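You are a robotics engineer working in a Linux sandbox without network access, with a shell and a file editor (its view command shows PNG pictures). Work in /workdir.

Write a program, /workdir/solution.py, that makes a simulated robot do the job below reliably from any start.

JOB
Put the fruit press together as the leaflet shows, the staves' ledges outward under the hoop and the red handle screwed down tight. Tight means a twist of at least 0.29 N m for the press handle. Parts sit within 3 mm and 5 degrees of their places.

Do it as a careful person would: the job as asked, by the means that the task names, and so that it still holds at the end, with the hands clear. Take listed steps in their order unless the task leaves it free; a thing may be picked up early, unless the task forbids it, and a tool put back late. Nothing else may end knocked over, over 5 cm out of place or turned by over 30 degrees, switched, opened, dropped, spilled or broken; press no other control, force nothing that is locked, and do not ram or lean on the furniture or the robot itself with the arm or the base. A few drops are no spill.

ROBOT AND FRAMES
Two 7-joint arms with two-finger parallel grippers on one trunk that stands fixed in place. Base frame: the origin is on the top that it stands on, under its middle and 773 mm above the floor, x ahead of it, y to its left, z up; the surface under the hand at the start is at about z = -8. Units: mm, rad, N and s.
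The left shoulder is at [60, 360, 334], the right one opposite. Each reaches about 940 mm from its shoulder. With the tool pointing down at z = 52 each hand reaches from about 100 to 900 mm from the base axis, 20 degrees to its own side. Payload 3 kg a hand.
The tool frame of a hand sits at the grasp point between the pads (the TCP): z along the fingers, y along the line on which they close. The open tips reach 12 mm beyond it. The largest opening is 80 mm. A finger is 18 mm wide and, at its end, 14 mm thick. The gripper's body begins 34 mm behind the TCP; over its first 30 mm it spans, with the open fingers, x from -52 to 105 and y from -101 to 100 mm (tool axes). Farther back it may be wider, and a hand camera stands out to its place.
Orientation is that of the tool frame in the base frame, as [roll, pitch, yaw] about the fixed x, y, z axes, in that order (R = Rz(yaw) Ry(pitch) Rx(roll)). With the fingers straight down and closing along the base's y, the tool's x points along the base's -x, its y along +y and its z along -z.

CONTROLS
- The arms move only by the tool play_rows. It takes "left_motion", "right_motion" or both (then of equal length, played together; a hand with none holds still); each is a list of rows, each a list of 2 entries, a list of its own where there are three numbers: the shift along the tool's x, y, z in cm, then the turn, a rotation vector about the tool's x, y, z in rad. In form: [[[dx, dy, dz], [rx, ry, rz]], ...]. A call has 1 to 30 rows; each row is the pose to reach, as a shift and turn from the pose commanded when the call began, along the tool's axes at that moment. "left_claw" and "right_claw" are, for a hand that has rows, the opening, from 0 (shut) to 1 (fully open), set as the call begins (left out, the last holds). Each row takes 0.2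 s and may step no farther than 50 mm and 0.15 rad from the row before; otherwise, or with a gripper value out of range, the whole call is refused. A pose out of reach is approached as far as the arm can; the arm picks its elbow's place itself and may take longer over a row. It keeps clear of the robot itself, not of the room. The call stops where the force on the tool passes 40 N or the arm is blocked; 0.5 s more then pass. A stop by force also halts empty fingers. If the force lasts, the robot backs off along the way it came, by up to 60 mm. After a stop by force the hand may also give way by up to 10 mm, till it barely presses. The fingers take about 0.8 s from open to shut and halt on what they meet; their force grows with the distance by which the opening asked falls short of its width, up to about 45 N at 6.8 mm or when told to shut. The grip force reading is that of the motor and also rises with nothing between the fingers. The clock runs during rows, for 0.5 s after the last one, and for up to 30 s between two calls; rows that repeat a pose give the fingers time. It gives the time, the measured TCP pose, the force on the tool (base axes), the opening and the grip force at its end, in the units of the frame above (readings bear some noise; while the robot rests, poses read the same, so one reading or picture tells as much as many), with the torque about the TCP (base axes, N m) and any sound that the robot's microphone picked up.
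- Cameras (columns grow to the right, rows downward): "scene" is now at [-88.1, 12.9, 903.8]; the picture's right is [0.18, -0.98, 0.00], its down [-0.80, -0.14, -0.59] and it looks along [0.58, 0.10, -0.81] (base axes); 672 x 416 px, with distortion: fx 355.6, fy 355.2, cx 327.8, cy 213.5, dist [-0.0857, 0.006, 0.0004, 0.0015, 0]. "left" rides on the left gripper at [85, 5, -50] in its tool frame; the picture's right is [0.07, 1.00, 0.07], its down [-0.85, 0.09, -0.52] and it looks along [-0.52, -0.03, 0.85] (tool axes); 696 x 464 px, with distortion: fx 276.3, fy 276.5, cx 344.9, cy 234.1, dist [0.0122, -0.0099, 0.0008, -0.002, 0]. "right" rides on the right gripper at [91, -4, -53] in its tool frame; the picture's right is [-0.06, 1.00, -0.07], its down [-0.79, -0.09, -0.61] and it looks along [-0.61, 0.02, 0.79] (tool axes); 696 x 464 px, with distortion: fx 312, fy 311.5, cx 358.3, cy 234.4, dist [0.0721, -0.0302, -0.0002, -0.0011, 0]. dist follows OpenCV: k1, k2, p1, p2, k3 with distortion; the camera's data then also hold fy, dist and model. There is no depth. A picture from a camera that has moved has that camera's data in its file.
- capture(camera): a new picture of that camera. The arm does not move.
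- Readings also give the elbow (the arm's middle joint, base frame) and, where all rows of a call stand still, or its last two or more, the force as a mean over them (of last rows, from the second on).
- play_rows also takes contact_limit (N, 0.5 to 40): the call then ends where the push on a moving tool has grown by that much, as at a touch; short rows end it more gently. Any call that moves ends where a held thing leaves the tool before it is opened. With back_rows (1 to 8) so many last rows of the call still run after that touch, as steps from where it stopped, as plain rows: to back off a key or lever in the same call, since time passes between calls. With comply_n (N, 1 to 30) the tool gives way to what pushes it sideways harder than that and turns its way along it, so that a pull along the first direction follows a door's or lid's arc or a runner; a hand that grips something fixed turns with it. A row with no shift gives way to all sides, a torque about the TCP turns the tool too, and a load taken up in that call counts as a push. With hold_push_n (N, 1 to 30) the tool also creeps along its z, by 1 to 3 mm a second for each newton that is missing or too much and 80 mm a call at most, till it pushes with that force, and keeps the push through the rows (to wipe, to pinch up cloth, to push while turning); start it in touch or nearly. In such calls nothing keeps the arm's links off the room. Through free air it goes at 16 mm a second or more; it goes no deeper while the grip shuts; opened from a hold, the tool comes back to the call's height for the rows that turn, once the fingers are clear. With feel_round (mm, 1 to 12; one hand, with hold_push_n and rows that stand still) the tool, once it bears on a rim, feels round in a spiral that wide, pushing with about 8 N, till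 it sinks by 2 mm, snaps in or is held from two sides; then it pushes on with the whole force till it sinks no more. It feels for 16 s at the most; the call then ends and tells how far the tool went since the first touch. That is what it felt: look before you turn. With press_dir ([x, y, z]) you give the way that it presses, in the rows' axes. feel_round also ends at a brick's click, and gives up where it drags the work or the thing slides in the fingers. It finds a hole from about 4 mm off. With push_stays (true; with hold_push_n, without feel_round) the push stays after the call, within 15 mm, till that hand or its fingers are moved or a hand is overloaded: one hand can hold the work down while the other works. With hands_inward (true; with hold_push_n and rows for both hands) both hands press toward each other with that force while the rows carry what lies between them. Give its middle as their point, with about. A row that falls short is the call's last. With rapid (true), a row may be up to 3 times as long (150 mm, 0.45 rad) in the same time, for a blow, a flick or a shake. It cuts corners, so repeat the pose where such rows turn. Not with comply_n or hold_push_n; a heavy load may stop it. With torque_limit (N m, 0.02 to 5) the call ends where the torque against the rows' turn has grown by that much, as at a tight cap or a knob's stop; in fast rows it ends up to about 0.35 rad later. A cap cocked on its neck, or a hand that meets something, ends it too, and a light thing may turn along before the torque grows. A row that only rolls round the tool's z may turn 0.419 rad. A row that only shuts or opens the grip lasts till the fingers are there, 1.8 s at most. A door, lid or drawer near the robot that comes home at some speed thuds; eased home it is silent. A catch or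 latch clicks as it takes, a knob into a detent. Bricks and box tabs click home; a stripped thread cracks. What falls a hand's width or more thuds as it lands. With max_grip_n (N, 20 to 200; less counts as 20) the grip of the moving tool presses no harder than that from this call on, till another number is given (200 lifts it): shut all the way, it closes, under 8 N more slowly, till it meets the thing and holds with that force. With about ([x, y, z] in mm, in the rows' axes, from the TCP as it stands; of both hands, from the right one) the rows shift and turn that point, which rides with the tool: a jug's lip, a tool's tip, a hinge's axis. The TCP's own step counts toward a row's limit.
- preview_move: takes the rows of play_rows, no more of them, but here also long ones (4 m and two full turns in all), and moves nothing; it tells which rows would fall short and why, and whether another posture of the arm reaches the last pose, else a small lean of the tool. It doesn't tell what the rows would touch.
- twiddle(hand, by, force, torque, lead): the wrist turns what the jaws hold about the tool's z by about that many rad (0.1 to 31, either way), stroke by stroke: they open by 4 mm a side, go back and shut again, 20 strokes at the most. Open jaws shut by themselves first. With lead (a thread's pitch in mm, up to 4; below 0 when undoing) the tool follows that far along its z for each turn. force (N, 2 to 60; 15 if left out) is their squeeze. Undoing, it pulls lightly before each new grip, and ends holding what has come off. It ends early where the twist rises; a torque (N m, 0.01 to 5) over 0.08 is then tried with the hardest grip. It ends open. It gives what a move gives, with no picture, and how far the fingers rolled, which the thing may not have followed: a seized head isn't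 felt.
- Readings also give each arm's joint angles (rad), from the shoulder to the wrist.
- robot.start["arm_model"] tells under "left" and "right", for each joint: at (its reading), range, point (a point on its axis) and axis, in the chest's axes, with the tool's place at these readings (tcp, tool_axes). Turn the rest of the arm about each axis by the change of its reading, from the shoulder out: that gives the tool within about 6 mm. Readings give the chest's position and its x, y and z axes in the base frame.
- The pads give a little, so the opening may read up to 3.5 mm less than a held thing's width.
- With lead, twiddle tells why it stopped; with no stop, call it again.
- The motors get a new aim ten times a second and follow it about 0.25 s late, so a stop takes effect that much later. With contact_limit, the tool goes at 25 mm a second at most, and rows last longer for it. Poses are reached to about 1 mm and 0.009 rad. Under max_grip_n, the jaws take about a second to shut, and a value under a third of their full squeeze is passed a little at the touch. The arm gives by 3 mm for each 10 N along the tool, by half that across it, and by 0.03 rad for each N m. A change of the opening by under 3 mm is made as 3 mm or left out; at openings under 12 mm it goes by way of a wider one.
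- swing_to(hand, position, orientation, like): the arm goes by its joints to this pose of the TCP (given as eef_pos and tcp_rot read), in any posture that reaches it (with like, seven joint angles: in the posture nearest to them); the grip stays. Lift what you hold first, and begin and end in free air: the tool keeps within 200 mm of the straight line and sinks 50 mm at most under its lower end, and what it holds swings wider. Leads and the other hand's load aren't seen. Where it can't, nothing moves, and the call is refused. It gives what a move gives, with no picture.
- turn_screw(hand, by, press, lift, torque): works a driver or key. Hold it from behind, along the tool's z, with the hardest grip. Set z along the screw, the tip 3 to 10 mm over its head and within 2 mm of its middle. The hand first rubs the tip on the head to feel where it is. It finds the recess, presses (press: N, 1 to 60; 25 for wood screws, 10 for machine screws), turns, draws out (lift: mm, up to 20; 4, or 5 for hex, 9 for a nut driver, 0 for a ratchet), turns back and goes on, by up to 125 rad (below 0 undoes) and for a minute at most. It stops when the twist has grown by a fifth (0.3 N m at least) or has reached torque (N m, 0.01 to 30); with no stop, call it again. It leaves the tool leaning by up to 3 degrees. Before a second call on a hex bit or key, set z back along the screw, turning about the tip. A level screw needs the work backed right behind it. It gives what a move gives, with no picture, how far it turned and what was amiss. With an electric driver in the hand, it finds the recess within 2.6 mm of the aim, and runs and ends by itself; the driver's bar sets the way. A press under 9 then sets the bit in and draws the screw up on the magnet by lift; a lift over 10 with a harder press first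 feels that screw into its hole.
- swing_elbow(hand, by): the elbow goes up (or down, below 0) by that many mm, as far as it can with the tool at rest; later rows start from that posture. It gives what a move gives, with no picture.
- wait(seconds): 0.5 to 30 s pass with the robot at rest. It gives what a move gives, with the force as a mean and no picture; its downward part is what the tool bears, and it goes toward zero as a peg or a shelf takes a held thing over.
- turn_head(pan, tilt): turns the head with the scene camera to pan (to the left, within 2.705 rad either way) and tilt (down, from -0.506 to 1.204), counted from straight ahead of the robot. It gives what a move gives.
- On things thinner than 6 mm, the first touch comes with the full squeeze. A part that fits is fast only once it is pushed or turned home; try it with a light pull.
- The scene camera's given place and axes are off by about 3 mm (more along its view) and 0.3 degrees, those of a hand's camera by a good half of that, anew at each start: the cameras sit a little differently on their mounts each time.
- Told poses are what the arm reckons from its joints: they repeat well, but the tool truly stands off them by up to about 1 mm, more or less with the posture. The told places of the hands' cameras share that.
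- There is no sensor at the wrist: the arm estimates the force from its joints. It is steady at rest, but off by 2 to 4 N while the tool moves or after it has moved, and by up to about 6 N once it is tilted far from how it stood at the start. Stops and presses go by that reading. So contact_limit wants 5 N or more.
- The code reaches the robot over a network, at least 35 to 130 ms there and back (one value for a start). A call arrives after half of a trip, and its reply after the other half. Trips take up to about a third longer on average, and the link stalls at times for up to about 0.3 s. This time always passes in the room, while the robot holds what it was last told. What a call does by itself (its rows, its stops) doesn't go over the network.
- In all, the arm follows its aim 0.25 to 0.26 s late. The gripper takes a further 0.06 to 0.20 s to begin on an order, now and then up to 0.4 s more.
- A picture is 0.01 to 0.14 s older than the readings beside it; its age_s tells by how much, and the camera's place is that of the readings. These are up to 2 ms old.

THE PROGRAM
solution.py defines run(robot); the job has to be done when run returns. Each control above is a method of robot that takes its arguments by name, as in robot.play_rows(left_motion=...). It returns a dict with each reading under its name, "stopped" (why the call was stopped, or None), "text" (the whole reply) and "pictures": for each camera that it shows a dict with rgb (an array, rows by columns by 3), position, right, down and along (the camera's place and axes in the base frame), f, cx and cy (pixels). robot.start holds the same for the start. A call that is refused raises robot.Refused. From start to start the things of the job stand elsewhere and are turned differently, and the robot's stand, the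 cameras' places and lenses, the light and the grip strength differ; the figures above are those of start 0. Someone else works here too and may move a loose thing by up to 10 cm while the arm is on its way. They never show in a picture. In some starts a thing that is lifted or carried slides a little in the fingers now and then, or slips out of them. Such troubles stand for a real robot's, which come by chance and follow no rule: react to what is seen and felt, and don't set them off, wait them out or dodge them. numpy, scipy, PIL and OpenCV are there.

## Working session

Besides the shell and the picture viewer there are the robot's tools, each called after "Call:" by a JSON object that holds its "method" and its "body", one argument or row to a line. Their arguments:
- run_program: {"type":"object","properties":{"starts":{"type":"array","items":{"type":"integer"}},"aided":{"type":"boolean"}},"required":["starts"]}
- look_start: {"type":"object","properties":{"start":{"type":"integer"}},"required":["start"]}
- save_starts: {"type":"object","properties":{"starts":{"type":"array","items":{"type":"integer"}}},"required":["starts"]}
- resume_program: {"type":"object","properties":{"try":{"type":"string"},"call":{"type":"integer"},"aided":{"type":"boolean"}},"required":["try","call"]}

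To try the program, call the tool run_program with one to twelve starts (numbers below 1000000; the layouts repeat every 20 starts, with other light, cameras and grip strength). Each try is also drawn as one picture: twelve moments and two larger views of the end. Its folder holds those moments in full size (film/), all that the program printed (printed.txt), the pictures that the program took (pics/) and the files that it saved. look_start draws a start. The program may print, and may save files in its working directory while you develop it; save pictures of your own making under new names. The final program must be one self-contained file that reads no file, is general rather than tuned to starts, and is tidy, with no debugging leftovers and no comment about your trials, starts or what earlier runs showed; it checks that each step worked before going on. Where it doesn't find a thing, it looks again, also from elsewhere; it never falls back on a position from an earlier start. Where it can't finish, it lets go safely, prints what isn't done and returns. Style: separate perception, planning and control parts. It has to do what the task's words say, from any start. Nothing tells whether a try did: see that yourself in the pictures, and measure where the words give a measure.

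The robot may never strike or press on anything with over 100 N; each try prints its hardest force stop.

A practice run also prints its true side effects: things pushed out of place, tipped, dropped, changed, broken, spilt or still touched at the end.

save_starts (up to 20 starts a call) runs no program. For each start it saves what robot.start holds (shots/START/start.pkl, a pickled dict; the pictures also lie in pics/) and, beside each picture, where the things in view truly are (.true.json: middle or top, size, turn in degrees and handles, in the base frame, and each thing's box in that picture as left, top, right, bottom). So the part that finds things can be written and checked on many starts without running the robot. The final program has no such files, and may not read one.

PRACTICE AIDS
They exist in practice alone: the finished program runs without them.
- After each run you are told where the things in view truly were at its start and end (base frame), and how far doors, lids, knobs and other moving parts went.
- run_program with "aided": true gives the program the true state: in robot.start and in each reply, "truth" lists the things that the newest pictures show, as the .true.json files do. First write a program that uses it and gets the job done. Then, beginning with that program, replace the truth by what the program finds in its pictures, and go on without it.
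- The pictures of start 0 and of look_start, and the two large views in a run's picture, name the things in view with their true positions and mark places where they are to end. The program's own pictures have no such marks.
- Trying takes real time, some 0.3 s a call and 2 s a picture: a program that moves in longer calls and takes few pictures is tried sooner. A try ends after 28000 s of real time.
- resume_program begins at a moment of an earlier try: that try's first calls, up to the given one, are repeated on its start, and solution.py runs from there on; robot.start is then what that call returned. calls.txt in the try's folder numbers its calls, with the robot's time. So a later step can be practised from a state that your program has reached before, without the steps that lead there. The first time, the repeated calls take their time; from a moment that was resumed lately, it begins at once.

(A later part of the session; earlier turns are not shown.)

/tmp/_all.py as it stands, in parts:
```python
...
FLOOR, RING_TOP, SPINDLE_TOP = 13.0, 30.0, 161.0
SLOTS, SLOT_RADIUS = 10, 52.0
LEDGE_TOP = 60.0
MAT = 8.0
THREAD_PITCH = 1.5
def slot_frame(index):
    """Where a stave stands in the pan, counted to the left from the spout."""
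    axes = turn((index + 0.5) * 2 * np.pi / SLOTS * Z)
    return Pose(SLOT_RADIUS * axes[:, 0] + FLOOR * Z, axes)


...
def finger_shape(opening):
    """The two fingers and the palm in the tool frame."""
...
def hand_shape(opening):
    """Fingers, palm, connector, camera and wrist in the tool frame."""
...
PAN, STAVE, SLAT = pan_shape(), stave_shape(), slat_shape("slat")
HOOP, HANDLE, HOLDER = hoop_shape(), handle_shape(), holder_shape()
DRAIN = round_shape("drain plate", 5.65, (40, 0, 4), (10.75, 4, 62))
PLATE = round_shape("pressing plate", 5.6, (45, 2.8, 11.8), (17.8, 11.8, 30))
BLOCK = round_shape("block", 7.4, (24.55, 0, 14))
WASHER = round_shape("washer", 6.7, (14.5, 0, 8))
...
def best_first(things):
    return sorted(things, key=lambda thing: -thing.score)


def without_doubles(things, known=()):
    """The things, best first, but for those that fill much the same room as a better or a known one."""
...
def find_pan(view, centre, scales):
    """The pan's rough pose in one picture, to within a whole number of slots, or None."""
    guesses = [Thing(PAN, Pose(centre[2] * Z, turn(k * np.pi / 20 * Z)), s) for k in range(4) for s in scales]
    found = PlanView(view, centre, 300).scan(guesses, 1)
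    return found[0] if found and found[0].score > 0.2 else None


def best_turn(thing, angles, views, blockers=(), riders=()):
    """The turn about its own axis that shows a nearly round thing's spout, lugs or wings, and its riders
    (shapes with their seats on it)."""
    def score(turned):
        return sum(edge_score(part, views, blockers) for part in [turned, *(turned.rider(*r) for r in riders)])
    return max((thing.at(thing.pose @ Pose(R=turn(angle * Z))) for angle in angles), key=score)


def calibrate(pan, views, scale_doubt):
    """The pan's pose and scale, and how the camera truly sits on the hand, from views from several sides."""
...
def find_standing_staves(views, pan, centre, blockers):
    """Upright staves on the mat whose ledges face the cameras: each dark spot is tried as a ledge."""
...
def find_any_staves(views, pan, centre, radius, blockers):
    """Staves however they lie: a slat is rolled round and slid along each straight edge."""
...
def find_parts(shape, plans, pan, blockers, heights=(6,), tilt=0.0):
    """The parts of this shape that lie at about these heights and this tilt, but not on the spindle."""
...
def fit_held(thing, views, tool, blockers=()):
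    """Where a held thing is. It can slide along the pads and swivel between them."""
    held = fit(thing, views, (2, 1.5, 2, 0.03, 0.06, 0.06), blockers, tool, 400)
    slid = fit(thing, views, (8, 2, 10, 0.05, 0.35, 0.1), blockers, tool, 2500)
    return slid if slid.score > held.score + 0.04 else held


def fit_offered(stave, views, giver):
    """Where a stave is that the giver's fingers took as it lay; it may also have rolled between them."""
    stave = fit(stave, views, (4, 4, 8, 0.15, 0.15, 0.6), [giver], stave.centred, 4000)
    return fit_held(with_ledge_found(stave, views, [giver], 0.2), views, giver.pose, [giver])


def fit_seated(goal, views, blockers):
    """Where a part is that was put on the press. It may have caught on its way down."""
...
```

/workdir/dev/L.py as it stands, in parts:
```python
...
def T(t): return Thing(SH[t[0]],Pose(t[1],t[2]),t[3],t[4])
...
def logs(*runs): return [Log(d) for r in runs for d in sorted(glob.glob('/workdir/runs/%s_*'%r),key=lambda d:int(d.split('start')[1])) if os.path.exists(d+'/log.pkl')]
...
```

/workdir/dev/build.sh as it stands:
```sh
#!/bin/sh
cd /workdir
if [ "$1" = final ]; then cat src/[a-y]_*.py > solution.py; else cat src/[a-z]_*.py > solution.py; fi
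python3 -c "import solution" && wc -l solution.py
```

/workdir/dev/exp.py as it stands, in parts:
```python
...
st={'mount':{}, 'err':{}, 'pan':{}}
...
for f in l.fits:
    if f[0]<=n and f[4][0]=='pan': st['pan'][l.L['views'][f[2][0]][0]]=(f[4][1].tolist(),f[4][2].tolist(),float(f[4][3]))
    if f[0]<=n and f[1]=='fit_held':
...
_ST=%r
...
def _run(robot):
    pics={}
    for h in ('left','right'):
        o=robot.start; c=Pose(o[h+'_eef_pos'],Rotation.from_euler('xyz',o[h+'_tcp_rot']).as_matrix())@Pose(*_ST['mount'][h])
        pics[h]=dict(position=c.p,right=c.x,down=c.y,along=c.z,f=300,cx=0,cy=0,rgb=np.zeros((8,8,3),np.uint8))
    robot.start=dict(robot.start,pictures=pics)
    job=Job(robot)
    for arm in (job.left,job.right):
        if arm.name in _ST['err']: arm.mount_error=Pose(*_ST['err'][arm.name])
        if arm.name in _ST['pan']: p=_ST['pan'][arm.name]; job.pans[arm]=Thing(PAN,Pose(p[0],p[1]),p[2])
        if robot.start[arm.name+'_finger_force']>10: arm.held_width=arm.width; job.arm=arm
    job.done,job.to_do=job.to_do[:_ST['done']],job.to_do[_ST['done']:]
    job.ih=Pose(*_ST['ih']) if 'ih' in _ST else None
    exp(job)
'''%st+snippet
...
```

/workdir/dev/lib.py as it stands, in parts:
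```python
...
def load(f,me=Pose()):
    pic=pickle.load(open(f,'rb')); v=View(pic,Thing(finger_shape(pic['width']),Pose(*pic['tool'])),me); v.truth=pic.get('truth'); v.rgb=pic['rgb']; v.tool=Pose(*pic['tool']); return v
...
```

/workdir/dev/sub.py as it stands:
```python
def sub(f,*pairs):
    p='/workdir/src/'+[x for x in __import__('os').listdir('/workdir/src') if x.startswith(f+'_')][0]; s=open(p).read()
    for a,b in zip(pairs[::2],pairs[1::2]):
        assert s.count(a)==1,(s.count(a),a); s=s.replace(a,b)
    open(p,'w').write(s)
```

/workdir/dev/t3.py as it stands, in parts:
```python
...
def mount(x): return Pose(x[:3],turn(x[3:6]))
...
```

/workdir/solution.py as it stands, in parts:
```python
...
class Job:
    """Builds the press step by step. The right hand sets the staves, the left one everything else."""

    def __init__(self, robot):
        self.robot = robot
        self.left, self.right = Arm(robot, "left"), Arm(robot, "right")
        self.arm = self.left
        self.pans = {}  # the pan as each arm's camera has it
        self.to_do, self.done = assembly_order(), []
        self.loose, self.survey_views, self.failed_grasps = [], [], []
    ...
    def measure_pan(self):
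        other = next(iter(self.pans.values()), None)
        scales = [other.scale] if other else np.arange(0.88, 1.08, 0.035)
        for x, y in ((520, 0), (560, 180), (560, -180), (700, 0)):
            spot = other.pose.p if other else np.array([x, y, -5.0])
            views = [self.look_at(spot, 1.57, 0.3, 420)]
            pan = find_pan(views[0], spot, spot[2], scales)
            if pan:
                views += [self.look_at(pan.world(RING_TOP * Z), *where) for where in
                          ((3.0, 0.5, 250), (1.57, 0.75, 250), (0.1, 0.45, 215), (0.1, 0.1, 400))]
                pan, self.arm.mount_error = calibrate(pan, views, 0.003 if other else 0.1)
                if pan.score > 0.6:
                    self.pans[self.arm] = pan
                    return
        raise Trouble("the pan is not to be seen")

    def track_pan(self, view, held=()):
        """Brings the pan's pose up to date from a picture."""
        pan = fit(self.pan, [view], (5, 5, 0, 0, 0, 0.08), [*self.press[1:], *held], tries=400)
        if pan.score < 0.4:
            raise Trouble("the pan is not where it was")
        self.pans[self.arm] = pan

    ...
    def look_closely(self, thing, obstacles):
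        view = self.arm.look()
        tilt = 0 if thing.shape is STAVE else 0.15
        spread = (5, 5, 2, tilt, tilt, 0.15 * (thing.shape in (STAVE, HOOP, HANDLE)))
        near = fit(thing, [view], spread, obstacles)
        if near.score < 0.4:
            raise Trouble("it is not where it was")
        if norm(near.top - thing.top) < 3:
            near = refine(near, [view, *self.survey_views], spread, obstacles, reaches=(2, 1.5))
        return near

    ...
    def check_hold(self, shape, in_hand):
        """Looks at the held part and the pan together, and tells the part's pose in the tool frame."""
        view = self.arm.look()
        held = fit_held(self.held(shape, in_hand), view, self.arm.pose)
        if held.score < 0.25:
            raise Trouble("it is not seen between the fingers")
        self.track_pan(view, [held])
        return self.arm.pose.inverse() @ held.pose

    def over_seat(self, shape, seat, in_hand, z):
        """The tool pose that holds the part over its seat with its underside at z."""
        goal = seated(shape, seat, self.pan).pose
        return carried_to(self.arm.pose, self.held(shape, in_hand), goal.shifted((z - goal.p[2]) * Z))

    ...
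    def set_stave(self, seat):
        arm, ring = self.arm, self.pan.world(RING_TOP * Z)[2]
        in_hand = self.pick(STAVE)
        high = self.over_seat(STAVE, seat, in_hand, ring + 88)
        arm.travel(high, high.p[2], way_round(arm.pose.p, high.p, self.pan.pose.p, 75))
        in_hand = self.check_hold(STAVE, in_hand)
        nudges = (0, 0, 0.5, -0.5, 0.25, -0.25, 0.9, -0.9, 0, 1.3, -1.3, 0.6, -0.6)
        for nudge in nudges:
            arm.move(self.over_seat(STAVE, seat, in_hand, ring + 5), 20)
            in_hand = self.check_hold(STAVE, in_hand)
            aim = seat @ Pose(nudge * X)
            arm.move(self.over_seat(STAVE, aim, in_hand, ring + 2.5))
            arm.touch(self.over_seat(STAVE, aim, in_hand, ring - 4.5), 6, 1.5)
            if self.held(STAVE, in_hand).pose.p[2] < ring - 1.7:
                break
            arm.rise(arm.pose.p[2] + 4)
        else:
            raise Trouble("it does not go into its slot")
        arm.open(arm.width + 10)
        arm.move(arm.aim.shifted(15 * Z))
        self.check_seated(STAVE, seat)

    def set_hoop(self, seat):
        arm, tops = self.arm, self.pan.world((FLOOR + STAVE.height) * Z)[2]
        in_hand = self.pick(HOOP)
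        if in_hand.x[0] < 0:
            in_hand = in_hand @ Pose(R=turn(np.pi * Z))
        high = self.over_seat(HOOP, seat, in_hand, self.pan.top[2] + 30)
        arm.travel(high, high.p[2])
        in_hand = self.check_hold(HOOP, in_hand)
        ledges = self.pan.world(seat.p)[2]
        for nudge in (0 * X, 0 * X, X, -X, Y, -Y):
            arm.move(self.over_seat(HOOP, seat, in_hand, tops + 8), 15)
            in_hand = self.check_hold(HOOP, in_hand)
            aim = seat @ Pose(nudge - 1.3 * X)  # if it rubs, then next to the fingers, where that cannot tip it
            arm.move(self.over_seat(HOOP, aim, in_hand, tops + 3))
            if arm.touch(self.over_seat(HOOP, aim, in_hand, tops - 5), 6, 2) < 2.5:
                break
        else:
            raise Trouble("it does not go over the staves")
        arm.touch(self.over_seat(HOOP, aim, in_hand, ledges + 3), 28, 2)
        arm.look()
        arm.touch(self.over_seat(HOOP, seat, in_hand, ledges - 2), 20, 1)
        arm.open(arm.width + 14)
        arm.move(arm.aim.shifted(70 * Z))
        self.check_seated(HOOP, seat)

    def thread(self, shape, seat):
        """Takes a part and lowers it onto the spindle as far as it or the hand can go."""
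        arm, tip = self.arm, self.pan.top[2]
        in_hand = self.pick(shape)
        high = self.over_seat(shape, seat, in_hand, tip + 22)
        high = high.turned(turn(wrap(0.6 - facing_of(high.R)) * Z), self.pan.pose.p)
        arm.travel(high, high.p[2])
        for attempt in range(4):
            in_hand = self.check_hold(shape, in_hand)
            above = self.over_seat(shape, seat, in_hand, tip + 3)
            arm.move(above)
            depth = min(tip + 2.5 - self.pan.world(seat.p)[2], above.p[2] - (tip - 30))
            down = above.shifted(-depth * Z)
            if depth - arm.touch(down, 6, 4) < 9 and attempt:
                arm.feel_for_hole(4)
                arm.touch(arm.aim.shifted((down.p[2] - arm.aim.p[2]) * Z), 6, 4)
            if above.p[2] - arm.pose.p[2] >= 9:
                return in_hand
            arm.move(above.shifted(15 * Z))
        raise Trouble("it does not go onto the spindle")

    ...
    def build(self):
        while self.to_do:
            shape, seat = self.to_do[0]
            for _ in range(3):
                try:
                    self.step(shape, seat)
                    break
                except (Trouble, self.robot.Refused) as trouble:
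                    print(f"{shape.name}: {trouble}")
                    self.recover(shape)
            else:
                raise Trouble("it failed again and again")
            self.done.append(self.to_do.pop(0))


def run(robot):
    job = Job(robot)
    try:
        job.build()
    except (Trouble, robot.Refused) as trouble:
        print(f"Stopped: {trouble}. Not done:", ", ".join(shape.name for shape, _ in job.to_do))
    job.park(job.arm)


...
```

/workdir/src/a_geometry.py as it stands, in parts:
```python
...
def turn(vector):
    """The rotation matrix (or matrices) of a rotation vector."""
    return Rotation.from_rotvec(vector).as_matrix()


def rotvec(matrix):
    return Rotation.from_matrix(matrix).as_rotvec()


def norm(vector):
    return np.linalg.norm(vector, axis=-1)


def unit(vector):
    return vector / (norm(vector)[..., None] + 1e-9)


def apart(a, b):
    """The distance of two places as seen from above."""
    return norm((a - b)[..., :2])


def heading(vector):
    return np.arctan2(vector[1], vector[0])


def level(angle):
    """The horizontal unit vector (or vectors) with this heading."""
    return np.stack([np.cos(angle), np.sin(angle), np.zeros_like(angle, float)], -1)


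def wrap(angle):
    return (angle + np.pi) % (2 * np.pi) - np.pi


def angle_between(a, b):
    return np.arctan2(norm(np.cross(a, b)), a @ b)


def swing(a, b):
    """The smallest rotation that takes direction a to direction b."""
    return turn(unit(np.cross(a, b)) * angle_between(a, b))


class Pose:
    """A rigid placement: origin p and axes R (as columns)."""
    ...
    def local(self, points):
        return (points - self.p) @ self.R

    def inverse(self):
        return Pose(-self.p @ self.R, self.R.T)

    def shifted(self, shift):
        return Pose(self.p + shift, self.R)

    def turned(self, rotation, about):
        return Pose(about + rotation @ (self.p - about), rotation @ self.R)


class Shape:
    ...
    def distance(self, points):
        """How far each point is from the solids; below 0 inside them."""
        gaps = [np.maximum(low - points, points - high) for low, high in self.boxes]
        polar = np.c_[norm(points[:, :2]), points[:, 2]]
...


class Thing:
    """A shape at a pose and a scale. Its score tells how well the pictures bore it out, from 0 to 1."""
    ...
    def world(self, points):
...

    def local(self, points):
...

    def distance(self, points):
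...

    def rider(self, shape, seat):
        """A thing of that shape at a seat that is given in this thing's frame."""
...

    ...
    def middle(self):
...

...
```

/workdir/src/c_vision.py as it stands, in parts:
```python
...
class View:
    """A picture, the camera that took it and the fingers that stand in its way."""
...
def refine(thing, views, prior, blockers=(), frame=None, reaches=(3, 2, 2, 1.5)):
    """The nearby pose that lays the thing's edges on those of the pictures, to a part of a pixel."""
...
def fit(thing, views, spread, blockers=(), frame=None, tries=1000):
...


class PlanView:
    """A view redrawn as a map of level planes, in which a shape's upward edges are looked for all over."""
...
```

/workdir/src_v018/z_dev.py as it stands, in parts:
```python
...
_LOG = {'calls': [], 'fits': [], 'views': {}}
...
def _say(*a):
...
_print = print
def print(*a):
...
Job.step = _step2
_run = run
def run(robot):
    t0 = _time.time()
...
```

```bash
cd /workdir; cat > src/e_planning.py <<'E'
# ======================================================================================================
# Planning
# ======================================================================================================

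FINGERTIP = 12.0  # beyond the tool's origin
MAX_LEAN = 0.72
STAVE_LEAN = 0.16  # the hand leans outward so that its connector passes the spindle
HOVER = 28.0  # the hand takes a last look from this far back
HAND_CORNERS = [(x, side * y, z) for x, y, z in ((-24, 101, -34), (24, 101, -34), (-52, 18, -42), (108, 30, -42))
                for side in (-1, 1)]
PUT_ON_PRESS, PASS_OVER, LAY_DOWN = range(3)  # what a grasp is good for


def assembly_order():
    """The leaflet's steps: each part's shape and its seat in the pan's frame."""
    heights = FLOOR + np.cumsum([0] + [shape.height for shape in (DRAIN, PLATE, BLOCK, BLOCK, WASHER)])
    stack = [(shape, Pose(z * Z)) for shape, z in zip((DRAIN, PLATE, BLOCK, BLOCK, WASHER, HANDLE), heights)]
    staves = [(STAVE, slot_frame(index)) for index in range(3, 3 + SLOTS)]
    hoop = (HOOP, Pose((FLOOR + LEDGE_TOP) * Z, turn(np.pi / 2 * Z)))
    return [stack[0], *staves, hoop, *stack[1:]]


def is_home(part, goal):
    return part.score > 0.4 and norm(part.middle - goal.middle) < 2.5 and part.tilt < 0.075


def tool_axes(facing, lean=0.0):
    """Fingers down, the camera on the side with this heading, the hand leaning toward that side."""
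    return turn(facing * Z) @ turn(lean * Y) @ np.diag([1.0, -1.0, -1.0])


def facing_of(axes):
    return heading(swing(axes[:, 2], -Z) @ axes[:, 0])


def lean_of(axes):
    return angle_between(axes[:, 2], -Z)


@dataclasses.dataclass
class Grasp:
    pose: Pose
    width: float  # of the thing between the pads
    opening: float  # on the way in
    slack: float  # how far short of the pose the fingers still hold
    purpose: int = PUT_ON_PRESS
    cost: float = 0.0

    def backed(self, distance):
        return self.pose.shifted(-distance * self.pose.z)


def top_grasps(thing):
    """The ways to hold a thing from which it can be put on the press."""
    shape, scale = thing.shape, thing.scale
    if shape is STAVE:
        depth = 11.0
        holds, width = [(0 * X, tool_axes(0, STAVE_LEAN))], 26 * scale
    elif shape is HOOP:
        depth = shape.height * scale - 2
        holds, width = [(74 * scale * level(a), tool_axes(a)) for a in (0.0, np.pi)], 12 * scale
    else:
        _, radius, bottom, top = shape.tubes[-1]
        depth = min((top - bottom) * scale - 1.5, 17)
        facings = (0.0, np.pi) if shape is HANDLE else np.arange(24) * np.pi / 12
        holds, width = [(0 * X, tool_axes(a)) for a in facings], 2 * radius * scale
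    height = shape.height * scale - depth + FINGERTIP
    return [Grasp(thing.pose @ Pose(at + height * Z, axes), width, width + spare, min(depth - 2.8, 4.0))
            for at, axes in holds for spare in (16, 9)]


def side_grasps(thing, floor):
    """Other ways to lift a thing that has fallen or stands awkwardly. They all call for a second grasp."""
    if abs(thing.pose.z[2]) < 0.94:
        facings = heading(thing.pose.z) + np.array([0, np.pi])
    else:
        facings = heading(thing.pose.x) + np.arange(4) * np.pi / 2
    places = np.linspace(0, thing.shape.height, int(thing.shape.height / 10) + 3)[1:-1]
    for facing, lean, along in itertools.product(facings, np.linspace(-0.66, 0.66, 7), places):
        axes = tool_axes(facing, lean)
        pose = Pose(thing.world(along * Z) - 3 * axes[:, 2], axes)
        pose.p[2] = max(pose.p[2], floor + 1 + FINGERTIP * np.cos(lean) + 9 * abs(np.sin(lean)))
        points = pose.local(thing.cloud)
        between = points[(np.abs(points[:, 0]) < 10) & (points[:, 2] < FINGERTIP + 2)]
        if not len(between) or np.ptp(between[:, 1]) > 60:
            continue
        pose = pose.shifted((between[:, 1].min() + between[:, 1].max()) / 2 * pose.y)
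        width, slack = np.ptp(between[:, 1]), np.clip(FINGERTIP - between[:, 2].min() - 4, 1, 8)
        if thing.shape is not STAVE:
            purpose, cost = LAY_DOWN, 16 + 4 * (pose.z @ thing.pose.z)
        elif 15 < along < 45 and pose.x @ thing.pose.z < -0.75 and pose.z @ thing.pose.z > -0.2:
            purpose, cost = PASS_OVER, 12 + abs(along - 41) / 15  # the top sticks out, away from the camera
        else:
            purpose, cost = LAY_DOWN, 17 + abs(along - 41) / 15
        for spare in (16, 8):
            yield Grasp(pose, width, width + spare, slack, purpose, cost + 2 * abs(lean))


def clearance(tool, opening, points):
    """The least distance between the open hand and the points."""
    return hand_shape(opening).distance(tool.local(points[apart(points, tool.p) < 230])).min(initial=50)


def best_grasp(thing, obstacles, table, easy_facing, failed):
    """The grasp that is clear of other things, easy on the wrist and unlike the tool poses that failed.
    Its cost is infinite if the hand cannot get at the thing."""
    floor = table + MAT * thing.scale * (thing.lowest > table + 5)
    others = np.concatenate([obstacle.cloud for obstacle in obstacles])

    def priced(grasp):
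        pose = grasp.pose
        points = others if grasp.purpose == PUT_ON_PRESS else np.concatenate([others, thing.cloud])
        room = clearance(pose, grasp.opening, points)
        possible = (lean_of(pose.R) < MAX_LEAN and pose(HAND_CORNERS)[:, 2].min() > floor + 8 and room > -5
                    and clearance(grasp.backed(HOVER), grasp.opening, points) > 1)
        tried = sum(norm(pose.p - other.p) < 12 and abs(pose.y @ other.y) > 0.85 for other in failed)
        awkward = abs(wrap(facing_of(pose.R) - easy_facing)) * (1 if grasp.purpose == PUT_ON_PRESS else 0.2)
        grasp.cost += 0.15 * max(0, 7 - room) ** 2 + awkward + 8 * abs(pose.y[2]) + 4 * tried
        grasp.cost += 0.1 * (grasp.width - grasp.opening) if possible else np.inf
        return grasp

    grasps = [priced(grasp) for grasp in top_grasps(thing)]
    if min(grasp.cost for grasp in grasps) > 11:
        grasps += [priced(grasp) for grasp in side_grasps(thing, floor)]
    return min(grasps, key=lambda grasp: grasp.cost)


def carried_to(tool, held, seat):
    """The tool pose that brings the held thing to the seat; round things keep their turn."""
    if held.shape in (STAVE, HOOP):
        return seat @ held.pose.inverse() @ tool
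    return tool.turned(swing(held.pose.z, seat.z), held.pose.p).shifted(seat.p - held.pose.p)


def way_round(start, goal, post, keep):
    """Level waypoints from start to goal that stay so far from an upright post."""
    a, b = (start - post) * (1, 1, 0), (goal - post) * (1, 1, 0)
    nearest = a + (b - a) * np.clip(-(a @ (b - a)) / (norm(b - a) ** 2 + 1e-9), 0, 1)
    if norm(nearest) > min(keep, norm(a), norm(b)) - 5:
        return []
    sweep = wrap(heading(b) - heading(a))
    first, last = (np.arccos(min(1.0, keep / norm(end))) for end in (a, b))
    return list(post + keep * level(heading(a) + np.sign(sweep) * np.linspace(first, abs(sweep) - last, 5)))


def resting_place(tool, held, places, facings, table, obstacles, avoided):
    """The tool pose that sets the held thing down where there is most room between the places: as upright,
    or a fallen stave as level, as the hand's lean allows."""
    lying = held.shape is STAVE and held.tilt > 0.6
    righting = rotvec(swing(held.pose.z, level(heading(held.pose.z)) if lying else Z))
    turns = [turn(share * righting) for share in np.linspace(1, 0, 21)]
    righted = min(turns, key=lambda rotation: max(lean_of(rotation @ tool.R), MAX_LEAN))
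    points = np.concatenate([obstacle.cloud for obstacle in obstacles])
    options = []
    for facing, pair in itertools.product(facings, itertools.combinations_with_replacement(places, 2)):
        spot = np.mean(pair, 0)
        placed = held.at(held.pose.turned(turn((facing - facing_of(righted @ tool.R)) * Z) @ righted, held.middle))
        placed.pose = placed.pose.shifted((*(spot - placed.middle)[:2], table + MAT - placed.lowest))
        pose = placed.pose @ held.pose.inverse() @ tool
        room = min(clearance(pose, 50, points), placed.distance(points).min(), 20)
        worry = 12 * sum(apart(spot, other) < 30 for other in avoided) + apart(spot, np.mean(places, 0)) / 30
        options.append((room - worry, pose))
    return max(options, key=lambda option: option[0])[1]


def pressing_poses(goal):
    """The tool poses and the opening at which the fingertips rest on a part that is home."""
    if goal.shape is HOOP:
        return [goal.pose @ Pose((59 * goal.scale + 9) * level(a) + (13 * goal.scale + FINGERTIP) * Z, tool_axes(a))
                for a in (np.pi, 0.0)], 0
    if goal.shape is STAVE:
        return [Pose(goal.top + FINGERTIP * Z, goal.pose.R @ tool_axes(0, STAVE_LEAN))], 0
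    return [Pose(goal.top + FINGERTIP * Z, tool_axes(0))], 16


E
cat > src/f_control.py <<'E'
# ======================================================================================================
# Control
# ======================================================================================================

class Trouble(Exception):
    """A step did not work out as planned."""


class Slip(Trouble):
    """The held thing has left the fingers."""


class OutOfReach(Trouble):
    """The hand fell short of a pose without meeting anything."""


def steps_between(a, b, stride, twist=0.14):
    """Evenly spaced poses after a and up to b."""
    rotation = rotvec(a.R.T @ b.R)
    count = int(max(1, np.ceil(norm(b.p - a.p) / stride - 1e-6), np.ceil(norm(rotation) / twist - 1e-6)))
    return [Pose(a.p + (b.p - a.p) * t, a.R @ turn(rotation * t)) for t in np.arange(1, count + 1) / count]


class Arm:
    """One arm with its gripper and camera."""

    def __init__(self, robot, name):
        self.robot, self.name = robot, name
        self.side = 1 if name == "left" else -1
        self.shoulder = np.array([60.0, 360.0 * self.side, 334.0])
        self._read(robot.start)
        self.aim = self.pose  # the pose last commanded, from which rows are counted
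        self.load, self.load_width = None, 0.0  # the held thing, in the tool frame
        self.wary = False  # whether it feels its way down
        self.mount_error = Pose()
        self.mount = self.pose.inverse() @ View(robot.start["pictures"][name]).pose

    def _read(self, reply):
        def value(key):
            return np.array(reply[f"{self.name}_{key}"], float)
        self.pose = Pose(value("eef_pos"), Rotation.from_euler("xyz", value("tcp_rot")).as_matrix())
        self.twist, self.joints, self.width = value("torque")[2], value("joint angles"), float(value("width"))

    def _play(self, poses, opening=None, **options):
        rows = [self.aim.inverse() @ pose for pose in poses]
        options[f"{self.name}_motion"] = [[(row.p / 10).tolist(), rotvec(row.R).tolist()] for row in rows]
        if opening is not None:
            options[f"{self.name}_claw"] = float(np.clip(opening / 80, 0, 1))
        reply = self.robot.play_rows(**options)
        self._read(reply)
        self.aim = self.pose if reply["stopped"] or "out of reach" in reply["text"] else poses[-1]
        if self.load and self.width < min(0.6 * self.load_width, 5):
            self.load = None
            raise Slip("it slipped out of the fingers")
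        return reply["stopped"]

    # ---- moving

    def is_at(self, pose, distance, angle):
        return norm(self.pose.p - pose.p) < distance and norm(rotvec(self.pose.R.T @ pose.R)) < angle

    def _follow(self, poses, opening=None):
        """Moves through free air along closely spaced poses."""
        while poses:
            poses = steps_between(self.aim, poses[0], 45) + poses[1:]
            part, poses = poses[:20], poses[20:]
            stopped = self._play(part, opening)
            if stopped:
                self._play([self.aim] * 2)  # fingers that have lost their load are shut by then
                raise Trouble(f"the {self.name} arm was stopped: {stopped}")
            if not self.is_at(part[-1], 25, 0.25):
                self.aim = self.pose
                raise OutOfReach(f"the {self.name} arm does not reach that far")

    def move(self, goal, stride=25.0):
        """A straight move through free air."""
        for _ in range(3):
            self._follow(steps_between(self.aim, goal, stride) + [goal])
            if self.is_at(goal, 1.6, 0.02):
                return
            self.aim = self.pose
        raise OutOfReach(f"the {self.name} hand does not get to its goal")

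    def touch(self, goal, force=6.0, stride=3.0):
        """A slow straight move that ends where it meets something. Tells how far it fell short."""
        stride = max(stride, norm(goal.p - self.aim.p) / 28)
        self._play(steps_between(self.aim, goal, stride) + [goal], contact_limit=force)
        return norm(self.pose.p - goal.p)

    def push(self, goal):
        """A short move against something, to which the arm gives like a spring."""
        self._play(steps_between(self.aim, goal, 2) + [goal])

    def rise(self, height):
        if self.pose.p[2] < height - 2:
            self._follow(steps_between(self.aim, self.aim.shifted((height - self.aim.p[2]) * Z), 20))

    def _easiest_facing(self, place):
        """The facing at which the wrist is in the middle of its range."""
        return heading(place - self.shoulder) + self.side * 0.75 * np.pi

    def travel(self, goal, height, via=(), opening=None):
        """Up to a safe height, across and down to the goal, turning the way that the wrist allows."""
        start = self.aim
        guess = heading(start.p - self.shoulder) + self.side * (np.pi + self.joints[6])
        first = guess + wrap(facing_of(start.R) - guess)
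        last = self._easiest_facing(goal.p) + wrap(facing_of(goal.R) - self._easiest_facing(goal.p))
        leans = [rotvec(tool_axes(a).T @ pose.R) for a, pose in ((first, start), (last, goal))]
        corners = np.array([start.p, *via, goal.p])
        corners[:, 2] = np.maximum(corners[:, 2], height + 100 * max(0, norm(leans).max() - 0.3))
        gone = np.r_[0, np.cumsum(norm(np.diff(corners, axis=0)) + 1e-6)]
        count = int(max(gone[-1] / 40, (abs(last - first) + norm(leans[1] - leans[0])) / 0.138)) + 1
        poses = steps_between(start, Pose(corners[0], start.R), 25)
        for t in np.arange(count + 1) / count:
            axes = tool_axes(first + (last - first) * t) @ turn(leans[0] + (leans[1] - leans[0]) * t)
            poses.append(Pose([np.interp(t * gone[-1], gone, column) for column in corners.T], axes))
        self._follow(poses + poses[-1:], opening)
        if self.wary and goal.p[2] < height - 20 and self.touch(goal, 9, 10) > 8:
            raise Trouble("something is in the hand's way")
        self.move(goal)

    def park(self):
        home = Pose((470, 500 * self.side, 330), tool_axes(self.side * np.pi / 2))
        if not self.is_at(home, 20, 0.2):
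            self.travel(home, 290)
            self.straighten(290)

    def straighten(self, height):
        """Brings the elbow back up after it has swung aside, with the hand at least at that height."""
        if abs(self.joints[2]) > 0.7 or abs(self.joints[4]) > 0.9:
            self.rise(height)
            azimuth, easiest = -self.side * heading(self.pose.p - self.shoulder), self._easiest_facing(self.pose.p)
            wrist = self.side * wrap(facing_of(self.pose.R) - easiest) - np.pi / 4
            with contextlib.suppress(self.robot.Refused):
                self._read(self.robot.swing_to(
                    hand=self.name, position=self.pose.p.tolist(), like=[azimuth, -0.2, 0, 2.4, 0, 0.9, wrist],
                    orientation=Rotation.from_matrix(self.pose.R).as_euler("xyz").tolist()))
                self.aim = self.pose

    def roll(self, angle, stride=0.4, **options):
        """Turns about the tool's axis, clockwise from above. Tells how far it got."""
        start = self.aim
        self._play(steps_between(start, start @ Pose(R=turn(angle * Z)), 10, stride), **options)
        return rotvec(start.R.T @ self.aim.R)[2]

    def feel_for_hole(self, radius):
        self._play([self.aim] * 5, hold_push_n=8, feel_round=radius)
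        self.aim = self.pose

    # ---- holding

    @property
    def held(self):
        return self.load.at(self.pose @ self.load.pose)

    @held.setter
    def held(self, thing):
        self.load = thing.at(self.pose.inverse() @ thing.pose)

    def grip(self, thing, grasp):
        """Feels its way to the grasp and shuts the fingers on the thing."""
        self.move(grasp.backed(21))
        if self.touch(grasp.pose, 7, 4) > grasp.slack:
            raise Trouble("the fingers met something on their way in")
        self.shut()
        least = grasp.width - 4.5 if grasp.purpose == PUT_ON_PRESS else 5
        if not least < self.width < grasp.width + 2.5:
            raise Trouble(f"the fingers shut to {self.width:.0f} mm, not to {grasp.width:.0f} mm")
        self.held, self.load_width = thing, self.width

    def shut(self):
        self._play([self.aim], 0)

    def open(self, opening):
        self.load = None
        self._play([self.aim], opening)

    # ---- looking

    def look(self):
        picture = self.robot.capture(camera=self.name)["pictures"][self.name]
        return View(picture, Thing(finger_shape(self.width), self.pose), self.mount_error)

    def look_at(self, target, facing, slant, distance, height):
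        """Looks at the target from that side, slant and distance, or from as near to there as the arm gets."""
        sight = self.mount.R @ (0, -0.12, 1)
        axes = tool_axes(facing, slant - np.arctan2(-sight[0], sight[2]))
        place = target + distance * (np.sin(slant) * level(facing) + np.cos(slant) * Z) - axes @ self.mount.p
        wrist = (place - 200 * axes[:, 2] - self.shoulder) * (1, 1, 0)
        place += unit(wrist) * np.clip(norm(wrist), 300, 720) - wrist
        with contextlib.suppress(OutOfReach):
            self.travel(Pose(place, axes), height, opening=None if self.load else 80)
        return self.look()


E
cat > src/g_job.py <<'E'
# ======================================================================================================
# The job
# ======================================================================================================

TIGHT = 0.29  # N m
ATTEMPTS = 12  # at one part


class PanMoved(Trouble):
    """The pan is not where it was last seen."""


class Bench:
    """The two arms, of which one works at a time, and what their cameras have found on the table."""

    def __init__(self, robot):
        self.left, self.right = Arm(robot, "left"), Arm(robot, "right")
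        self.arm = self.left
        self.pan = None
        self.table_heights = {}  # as each arm reckons it
        self.done, self.to_do = [], assembly_order()
        self.loose = {}  # the things that lie about, and the views in which they were found
        self.places = []  # where parts were laid out
        self.mishaps = []  # where parts fell or were laid down again
        self.missed = []  # things that were not there at a closer look

    @property
    def idle_arm(self):
        return self.left if self.arm is self.right else self.right

    @property
    def press(self):
        return [self.pan, *(self.pan.rider(*step) for step in self.done)]

    @property
    def safe_height(self):
        return self.pan.top[2] + 45 if self.pan else 230

    def obstacles(self, but=None):
        return self.press + [thing for thing in self.loose if thing is not but]

    def wanted(self, shape):
        return sum(other is shape for other, _ in self.to_do)

    def arm_for(self, shape, place=Z):
        """The arm on the side where such parts are laid out, unless the place is well over on the other."""
        own, other = (self.right, self.left) if shape is STAVE else (self.left, self.right)
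        return own if place[1] * own.side > -170 else other

    def use(self, arm):
        """Makes this the working arm, with the other one out of the way and its camera calibrated."""
        self.arm = arm
        self.idle_arm.park()
        if arm not in self.table_heights:
            self.measure_pan()
        self.pan = self.pan.at(Pose((*self.pan.pose.p[:2], self.table_heights[arm]), self.pan.pose.R))

    def look_at(self, target, facing, slant, distance):
        """The facing counts from straight ahead toward the working arm's own side."""
        height = self.safe_height + (60 if self.arm.load else 0)
        return self.arm.look_at(target, self.arm.side * facing, slant, distance, height)

    # ---- the pan

    def pan_sightings(self):
        """Looks for the pan from one place after another; yields each rough find with its view."""
        first = self.pan.pose.p if self.pan else np.array([520.0, 0.0, -5.0])
        for shift in ((0, 0, 0), (0, 0, 0), (40, 160, 0), (40, -160, 0), (160, 0, 0)):
            view = self.look_at(first + shift, 1.57, 0.3, 420)
            pan = find_pan(view, first + shift, [self.pan.scale] if self.pan else np.arange(0.88, 1.08, 0.035))
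            if pan:
                yield pan, view
        raise Trouble("the pan is not to be seen")

    def measure_pan(self):
        for pan, view in self.pan_sightings():
            views = [view] + [self.look_at(pan.world(RING_TOP * Z), *where) for where in
                              ((3.0, 0.5, 250), (1.57, 0.75, 250), (0.1, 0.45, 215), (0.1, 0.1, 400))]
            pan, mount_error = calibrate(pan, views, 0.003 if self.pan else 0.1)
            if pan.score > 0.45:
                self.pan, self.arm.mount_error, self.table_heights[self.arm] = pan, mount_error, pan.pose.p[2]
                return

    def find_pan_again(self):
        for pan, view in self.pan_sightings():
            views = [view, self.look_at(pan.pose.p, 0.1, 0.45, 400)]
            self.pan = fit(pan, views, (5, 5, 0, 0, 0, 0.1))
            self.find_turn_of_pan(views, np.pi)
            with contextlib.suppress(PanMoved):
                self.track_pan(views)
                return

    def find_turn_of_pan(self, views, doubt):
        staves = [step for step in self.done if step[0] is STAVE]
        for angles in (np.arange(-doubt, doubt, 0.035), np.arange(-0.03, 0.03, 0.006)):
            self.pan = best_turn(self.pan, angles, views, riders=staves)

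    def track_pan(self, views, held=()):
        """Brings the pan's pose up to date. Its turn shows only as long as a slot is empty."""
        spread = (5, 5, 0, 0, 0, 0.08 if self.wanted(STAVE) else 0)
        pan = fit(self.pan, views, spread, [*self.press[1:], *held], tries=400)
        if pan.score < 0.42:
            raise PanMoved("the pan is not where it was")
        self.pan = pan

    # ---- the loose parts

    def note(self, found, views):
        for thing in without_doubles(found, self.loose):
            if sum(other.shape is thing.shape and norm(other.middle - thing.middle) < 10 for other in self.missed) < 3:
                self.loose[thing] = views

    def survey(self, shape, centre):
        """Finds the parts that are laid out round the centre, either the staves or all the others."""
        self.use(self.arm_for(shape, centre))
        if shape is STAVE:
            views = [self.look_at(centre + (-30, 0, 50), facing, 0.72, 350) for facing in (0.45, -0.1)]
            found = find_standing_staves(views, self.pan, centre, self.press)
        else:
            views = [self.look_at(centre + (x, 40, 0), 0.5, slant, 380) for x, slant in ((-40, 0.1), (80, 0.3))]
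            plans = [PlanView(view, centre, 380) for view in views]
            found = [part for kind in (DRAIN, HOOP, PLATE, BLOCK, WASHER, HANDLE) if self.wanted(kind)
                     for part in find_parts(kind, plans, self.pan, self.press)[:self.wanted(kind)]]
        self.places += [part.middle for part in found
                        if part.score > 0.55 and all(apart(part.middle, place) > 20 for place in self.places)]
        self.note(found, views)

    def look_round(self, shape, centre):
        """Looks at a place from four sides and finds the parts of this shape there, however they lie."""
        self.use(self.arm_for(shape, centre))
        self.arm.straighten(self.safe_height + 60)
        centre, radius = np.r_[centre[:2], self.pan.pose.p[2]], 190
        views = [self.look_at(centre, facing, 0.45, 340) for facing in (4.2, 2.9, 1.5, 0.1)]
        for thing in [thing for thing in self.loose if apart(thing.middle, centre) < radius]:
            if refine(thing, views, (1, 1, 1, 0.02, 0.02, 0.05), self.obstacles(thing)).score < 0.42:
                del self.loose[thing]
        plans = [PlanView(view, centre, radius + 50) for view in views]
        if shape is STAVE:
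            self.note(find_any_staves(views, self.pan, centre, radius, self.obstacles()), views)
            self.note(find_parts(HOLDER, plans[1::2], self.pan, self.press, [MAT]), views)
        else:
            found = find_parts(shape, plans, self.pan, self.press, range(6, 110 if len(self.done) > 1 else 40, 14))
            if max([part.score for part in found], default=0) < 0.55 and shape not in (HOOP, PLATE):
                found += find_parts(shape, plans, self.pan, self.press, tilt=2.0 if shape is DRAIN else np.pi / 2)
            self.note(best_first(found)[:self.wanted(shape)], views)

    def find(self, shape):
        """The loose parts of this shape. It looks, in more and more places, as long as none is known."""
        side = self.arm_for(shape).side
        own = [self.pan.pose.p + (x, side * y, 0) for x, y in ((0, 300), (140, 300), (-90, 330), (0, 460), (70, 130))]
        others = [self.pan.pose.p + (x, -side * y, 0) for x, y in ((0, 20), (30, 260))]
        looks = [(self.survey, own[0]), *((self.look_round, spot) for spot in self.mishaps[:-4:-1]),
                 *((self.survey, spot) for spot in own[1:]), *((self.look_round, spot) for spot in own + others)]
        while not any(thing.shape is shape for thing in self.loose):
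            if not looks:
                return []
            look, spot = looks.pop(0)
            look(shape, spot)
        return [thing for thing in self.loose if thing.shape is shape]

    def look_closely(self, thing):
        """The thing's exact pose, seen from just over it. From here on it does not count as lying about."""
        view, earlier = self.arm.look(), self.loose.pop(thing)
        tilt = 0.15 if thing.shape is not STAVE else 0.04 * (thing.tilt > 1e-3)
        spread = (5, 5, 2, tilt, tilt, 0.15 * (thing.shape in (STAVE, HOOP, HANDLE) or thing.tilt > 0.5))
        near = fit(thing, [view], spread, self.obstacles(), Pose(thing.middle))
        if near.score < 0.4:
            self.missed.append(thing)
            raise Trouble("it is not where it was")
        if norm(near.top - thing.top) < 3 or thing.tilt > 0.5:
            near = refine(near, [view, *earlier], spread, self.obstacles(), Pose(near.middle), (3, 2, 1.5))
        return near


class Job(Bench):
    """Builds the press step by step."""

    def __init__(self, robot):
        super().__init__(robot)
        self.setbacks = (Trouble, robot.Refused)
        self.failed_grasps = []
        self.brought = False  # whether the step's part has been over its seat

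    # ---- taking a part

    def plan_grasp(self, thing):
        easy = 0.6 * self.arm_for(thing.shape, thing.middle).side
        return best_grasp(thing, self.obstacles(thing), self.pan.pose.p[2], easy, self.failed_grasps)

    def take(self, things):
        """Gets one of the things into a hand, and tells whether it is held so that it can go on the press.
        Those in the pan come first, then the far ones, which hide the others from the camera."""
        def rank(option):
            thing, grasp = option
            in_pan = apart(thing.cloud, self.pan.pose.p).min() < 70
            return grasp.cost - thing.middle[0] / 25 + 10 * grasp.purpose - 50 * in_pan

        thing, grasp = min(((thing, self.plan_grasp(thing)) for thing in things), key=rank)
        if grasp.cost == np.inf:
            del self.loose[thing]
            self.missed.append(thing)
            raise Trouble("the hand cannot get at it")
        self.use(self.arm_for(thing.shape, thing.middle))
        self.arm.straighten(self.safe_height + 60)
        self.failed_grasps.append(grasp.pose)
        self.arm.travel(grasp.backed(HOVER), self.safe_height, opening=grasp.opening)
        near = self.look_closely(thing)
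        grasp.pose = near.pose @ thing.pose.inverse() @ grasp.pose
        self.arm.grip(near, grasp)
        self.failed_grasps.pop()
        if grasp.purpose == PASS_OVER:
            self.pass_over()
        elif grasp.purpose == LAY_DOWN:
            self.look_round(thing.shape, self.lay_down())
        return grasp.purpose != LAY_DOWN

    def pass_over(self):
        """Holds a stave up so that the other hand can look at it and take it by its top."""
        giver, taker = self.arm, self.idle_arm
        height = self.safe_height + 100
        giver.travel(Pose((600, 120 * giver.side, height), tool_axes(1.9 * giver.side, 0.95)), self.safe_height)
        try:
            taker.travel(giver.pose @ Pose((-85, 0, 55), [Z, -Y, X]), height, opening=80)
            views = [giver.look(), taker.look()]
            giver.held = stave = fit_offered(giver.held, views, views[0].fingers)
            if stave.score < 0.35 or giver.pose.local(stave.top)[0] > -33:
                raise Trouble("its top does not stick out of the fingers")
            grasp = top_grasps(stave)[0]
            taker.travel(grasp.backed(90), height, opening=grasp.opening)
            taker.grip(stave, grasp)
            self.arm = taker
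        finally:
            empty = self.idle_arm
            empty.open(50)
            empty.move(empty.aim.shifted(-90 * empty.aim.z))
            self.use(self.arm)

    def lay_down(self):
        """Sets the held part down on a free spot of the mat, and tells where."""
        arm, table = self.arm, self.pan.pose.p[2]
        places = [place for place in self.places if (place - self.pan.pose.p)[1] * arm.side > 0] or [arm.pose.p]
        if arm is self.right and not any(thing.shape is HOLDER for thing in self.loose):
            centre = np.r_[np.mean(places, 0)[:2], table]
            view = self.look_at(centre, 0.5, 0.3, 420)
            self.note(find_parts(HOLDER, [PlanView(view, centre, 250)], self.pan, [arm.held], [MAT]), [view])
        facings = arm.side * np.array([np.pi / 2, 0.1])
        rest = resting_place(arm.pose, arm.held, places, facings, table, self.obstacles(), self.mishaps)
        arm.wary = True
        arm.travel(rest.shifted(25 * Z), self.safe_height + 50)
        arm.touch(rest.shifted(-(MAT + 1) * Z), 5, 2)
        self.mishaps.append(arm.held.middle)
        arm.open(arm.width + 24)
        arm.move(arm.aim.shifted(-HOVER * arm.aim.z))
        return self.mishaps[-1]

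    # ---- putting it in place

    def check_hold(self):
        """Looks at the held part and the pan together."""
        self.brought = True
        view = self.arm.look()
        held = fit_held(self.arm.held, [view], self.arm.pose)
        if held.score < 0.25:
            raise Trouble("it is not seen between the fingers")
        self.arm.held = held
        self.track_pan([view], [held])

    def over_seat(self, seat, z):
        """The tool pose that holds the part over its seat with its underside at z."""
        goal = self.pan.rider(self.arm.load.shape, seat).pose
        return carried_to(self.arm.pose, self.arm.held, goal.shifted((z - goal.p[2]) * Z))

    def set_stave(self, seat):
        arm, ring = self.arm, self.pan.world(RING_TOP * Z)[2]
        high = self.over_seat(seat, ring + 88)
        arm.travel(high, max(high.p[2], arm.pose.p[2]), way_round(arm.pose.p, high.p, self.pan.pose.p, 75))
        self.check_hold()
        for nudge in (0, 0, 0.5, -0.5, 0.25, -0.25, 0.9, -0.9, 0, 1.3, -1.3, 0.6, -0.6):
            arm.move(self.over_seat(seat, ring + 5), 20)
            self.check_hold()
            aim = seat @ Pose(nudge * X)
            arm.move(self.over_seat(aim, ring + 2.5))
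            arm.touch(self.over_seat(aim, ring - 4.5), 6, 1.5)
            if arm.held.pose.p[2] < ring - 1.7:
                arm.open(arm.width + 10)
                arm.move(arm.aim.shifted(15 * Z))
                return
            arm.rise(arm.pose.p[2] + 4)
        raise Trouble("it does not go into its slot")

    def set_hoop(self, seat):
        arm, tops = self.arm, self.pan.world((FLOOR + STAVE.height) * Z)[2]
        if arm.load.pose.x[0] * self.pan.rider(HOOP, seat).pose.x[1] * arm.side < 0:
            arm.held = arm.held.at(arm.held.pose @ Pose(R=turn(np.pi * Z)))  # the held lug goes to the arm's side
        high = self.over_seat(seat, self.pan.top[2] + 30)
        arm.travel(high, high.p[2])
        self.check_hold()
        for nudge in (0 * X, 0 * X, X, -X, Y, -Y):
            arm.move(self.over_seat(seat, tops + 8), 15)
            self.check_hold()
            aim = seat @ Pose(1.2 * nudge)
            arm.move(self.over_seat(aim, tops + 3))
            if arm.touch(self.over_seat(aim, tops - 5), 6, 2) < 2.5:
                arm.touch(self.over_seat(seat, self.pan.world(seat.p)[2] - 2), 25, 2)
                arm.open(arm.width + 14)
                self.press_home(HOOP, seat)
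                return
        raise Trouble("it does not go over the staves")

    def thread(self, seat):
        """Lowers the held part onto the spindle as far as it or the hand can go."""
        arm, tip = self.arm, self.pan.top[2]
        high = self.over_seat(seat, tip + 22)
        high = high.turned(turn(wrap(0.6 * arm.side - facing_of(high.R)) * Z), self.pan.pose.p)
        arm.travel(high, high.p[2])
        for attempt in range(4):
            self.check_hold()
            above = self.over_seat(seat, tip + 3)
            arm.move(above)
            depth = min(tip + 2.5 - self.pan.world(seat.p)[2], above.p[2] - (tip - 30))
            down = above.shifted(-depth * Z)
            if depth - arm.touch(down, 6, 4) < 9 and attempt:
                arm.feel_for_hole(4)
                arm.touch(arm.aim.shifted((down.p[2] - arm.aim.p[2]) * Z), 6, 4)
            if above.p[2] - arm.pose.p[2] >= 9:
                return
            arm.move(above.shifted(15 * Z))
        raise Trouble("it does not go onto the spindle")

    def stack(self, seat):
        self.thread(seat)
        self.arm.open(self.arm.width + 14)
        self.arm.rise(self.pan.top[2] + 25)

    def press_home(self, shape, seat):
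        """Pushes a part down to its seat with the fingertips, as far as the palm stays over the spindle."""
        poses, opening = pressing_poses(self.pan.rider(shape, seat))
        for index, pose in enumerate(poses):
            if shape is HOOP:
                self.use(self.left if pose.x[1] > 0 else self.right)
            self.arm.travel(pose.shifted((self.safe_height - pose.p[2]) * Z), self.safe_height, opening=opening)
            self.track_pan([self.arm.look()], [self.pan.rider(shape, seat)])
            pose = pressing_poses(self.pan.rider(shape, seat))[0][index]
            lowest = max(pose.p[2] - 5, self.pan.top[2] - 30 if opening else -np.inf)
            self.arm.move(pose.shifted(30 * Z))
            self.arm.touch(pose.shifted((lowest - pose.p[2]) * Z), 18, 2)
            self.arm.rise(self.pan.top[2] + 15)

    # ---- checking it

    def inspect(self, shape, seat, views=()):
        """The part at its seat, as these views or else two new ones show it."""
        if not views:
            goal = self.pan.rider(shape, seat)
            facing = self.arm.side * heading(goal.pose.x) if shape is STAVE else 0.9
            views = [self.look_at(goal.top, facing + aside, 0.5, 220) for aside in (0.6, -0.6)]
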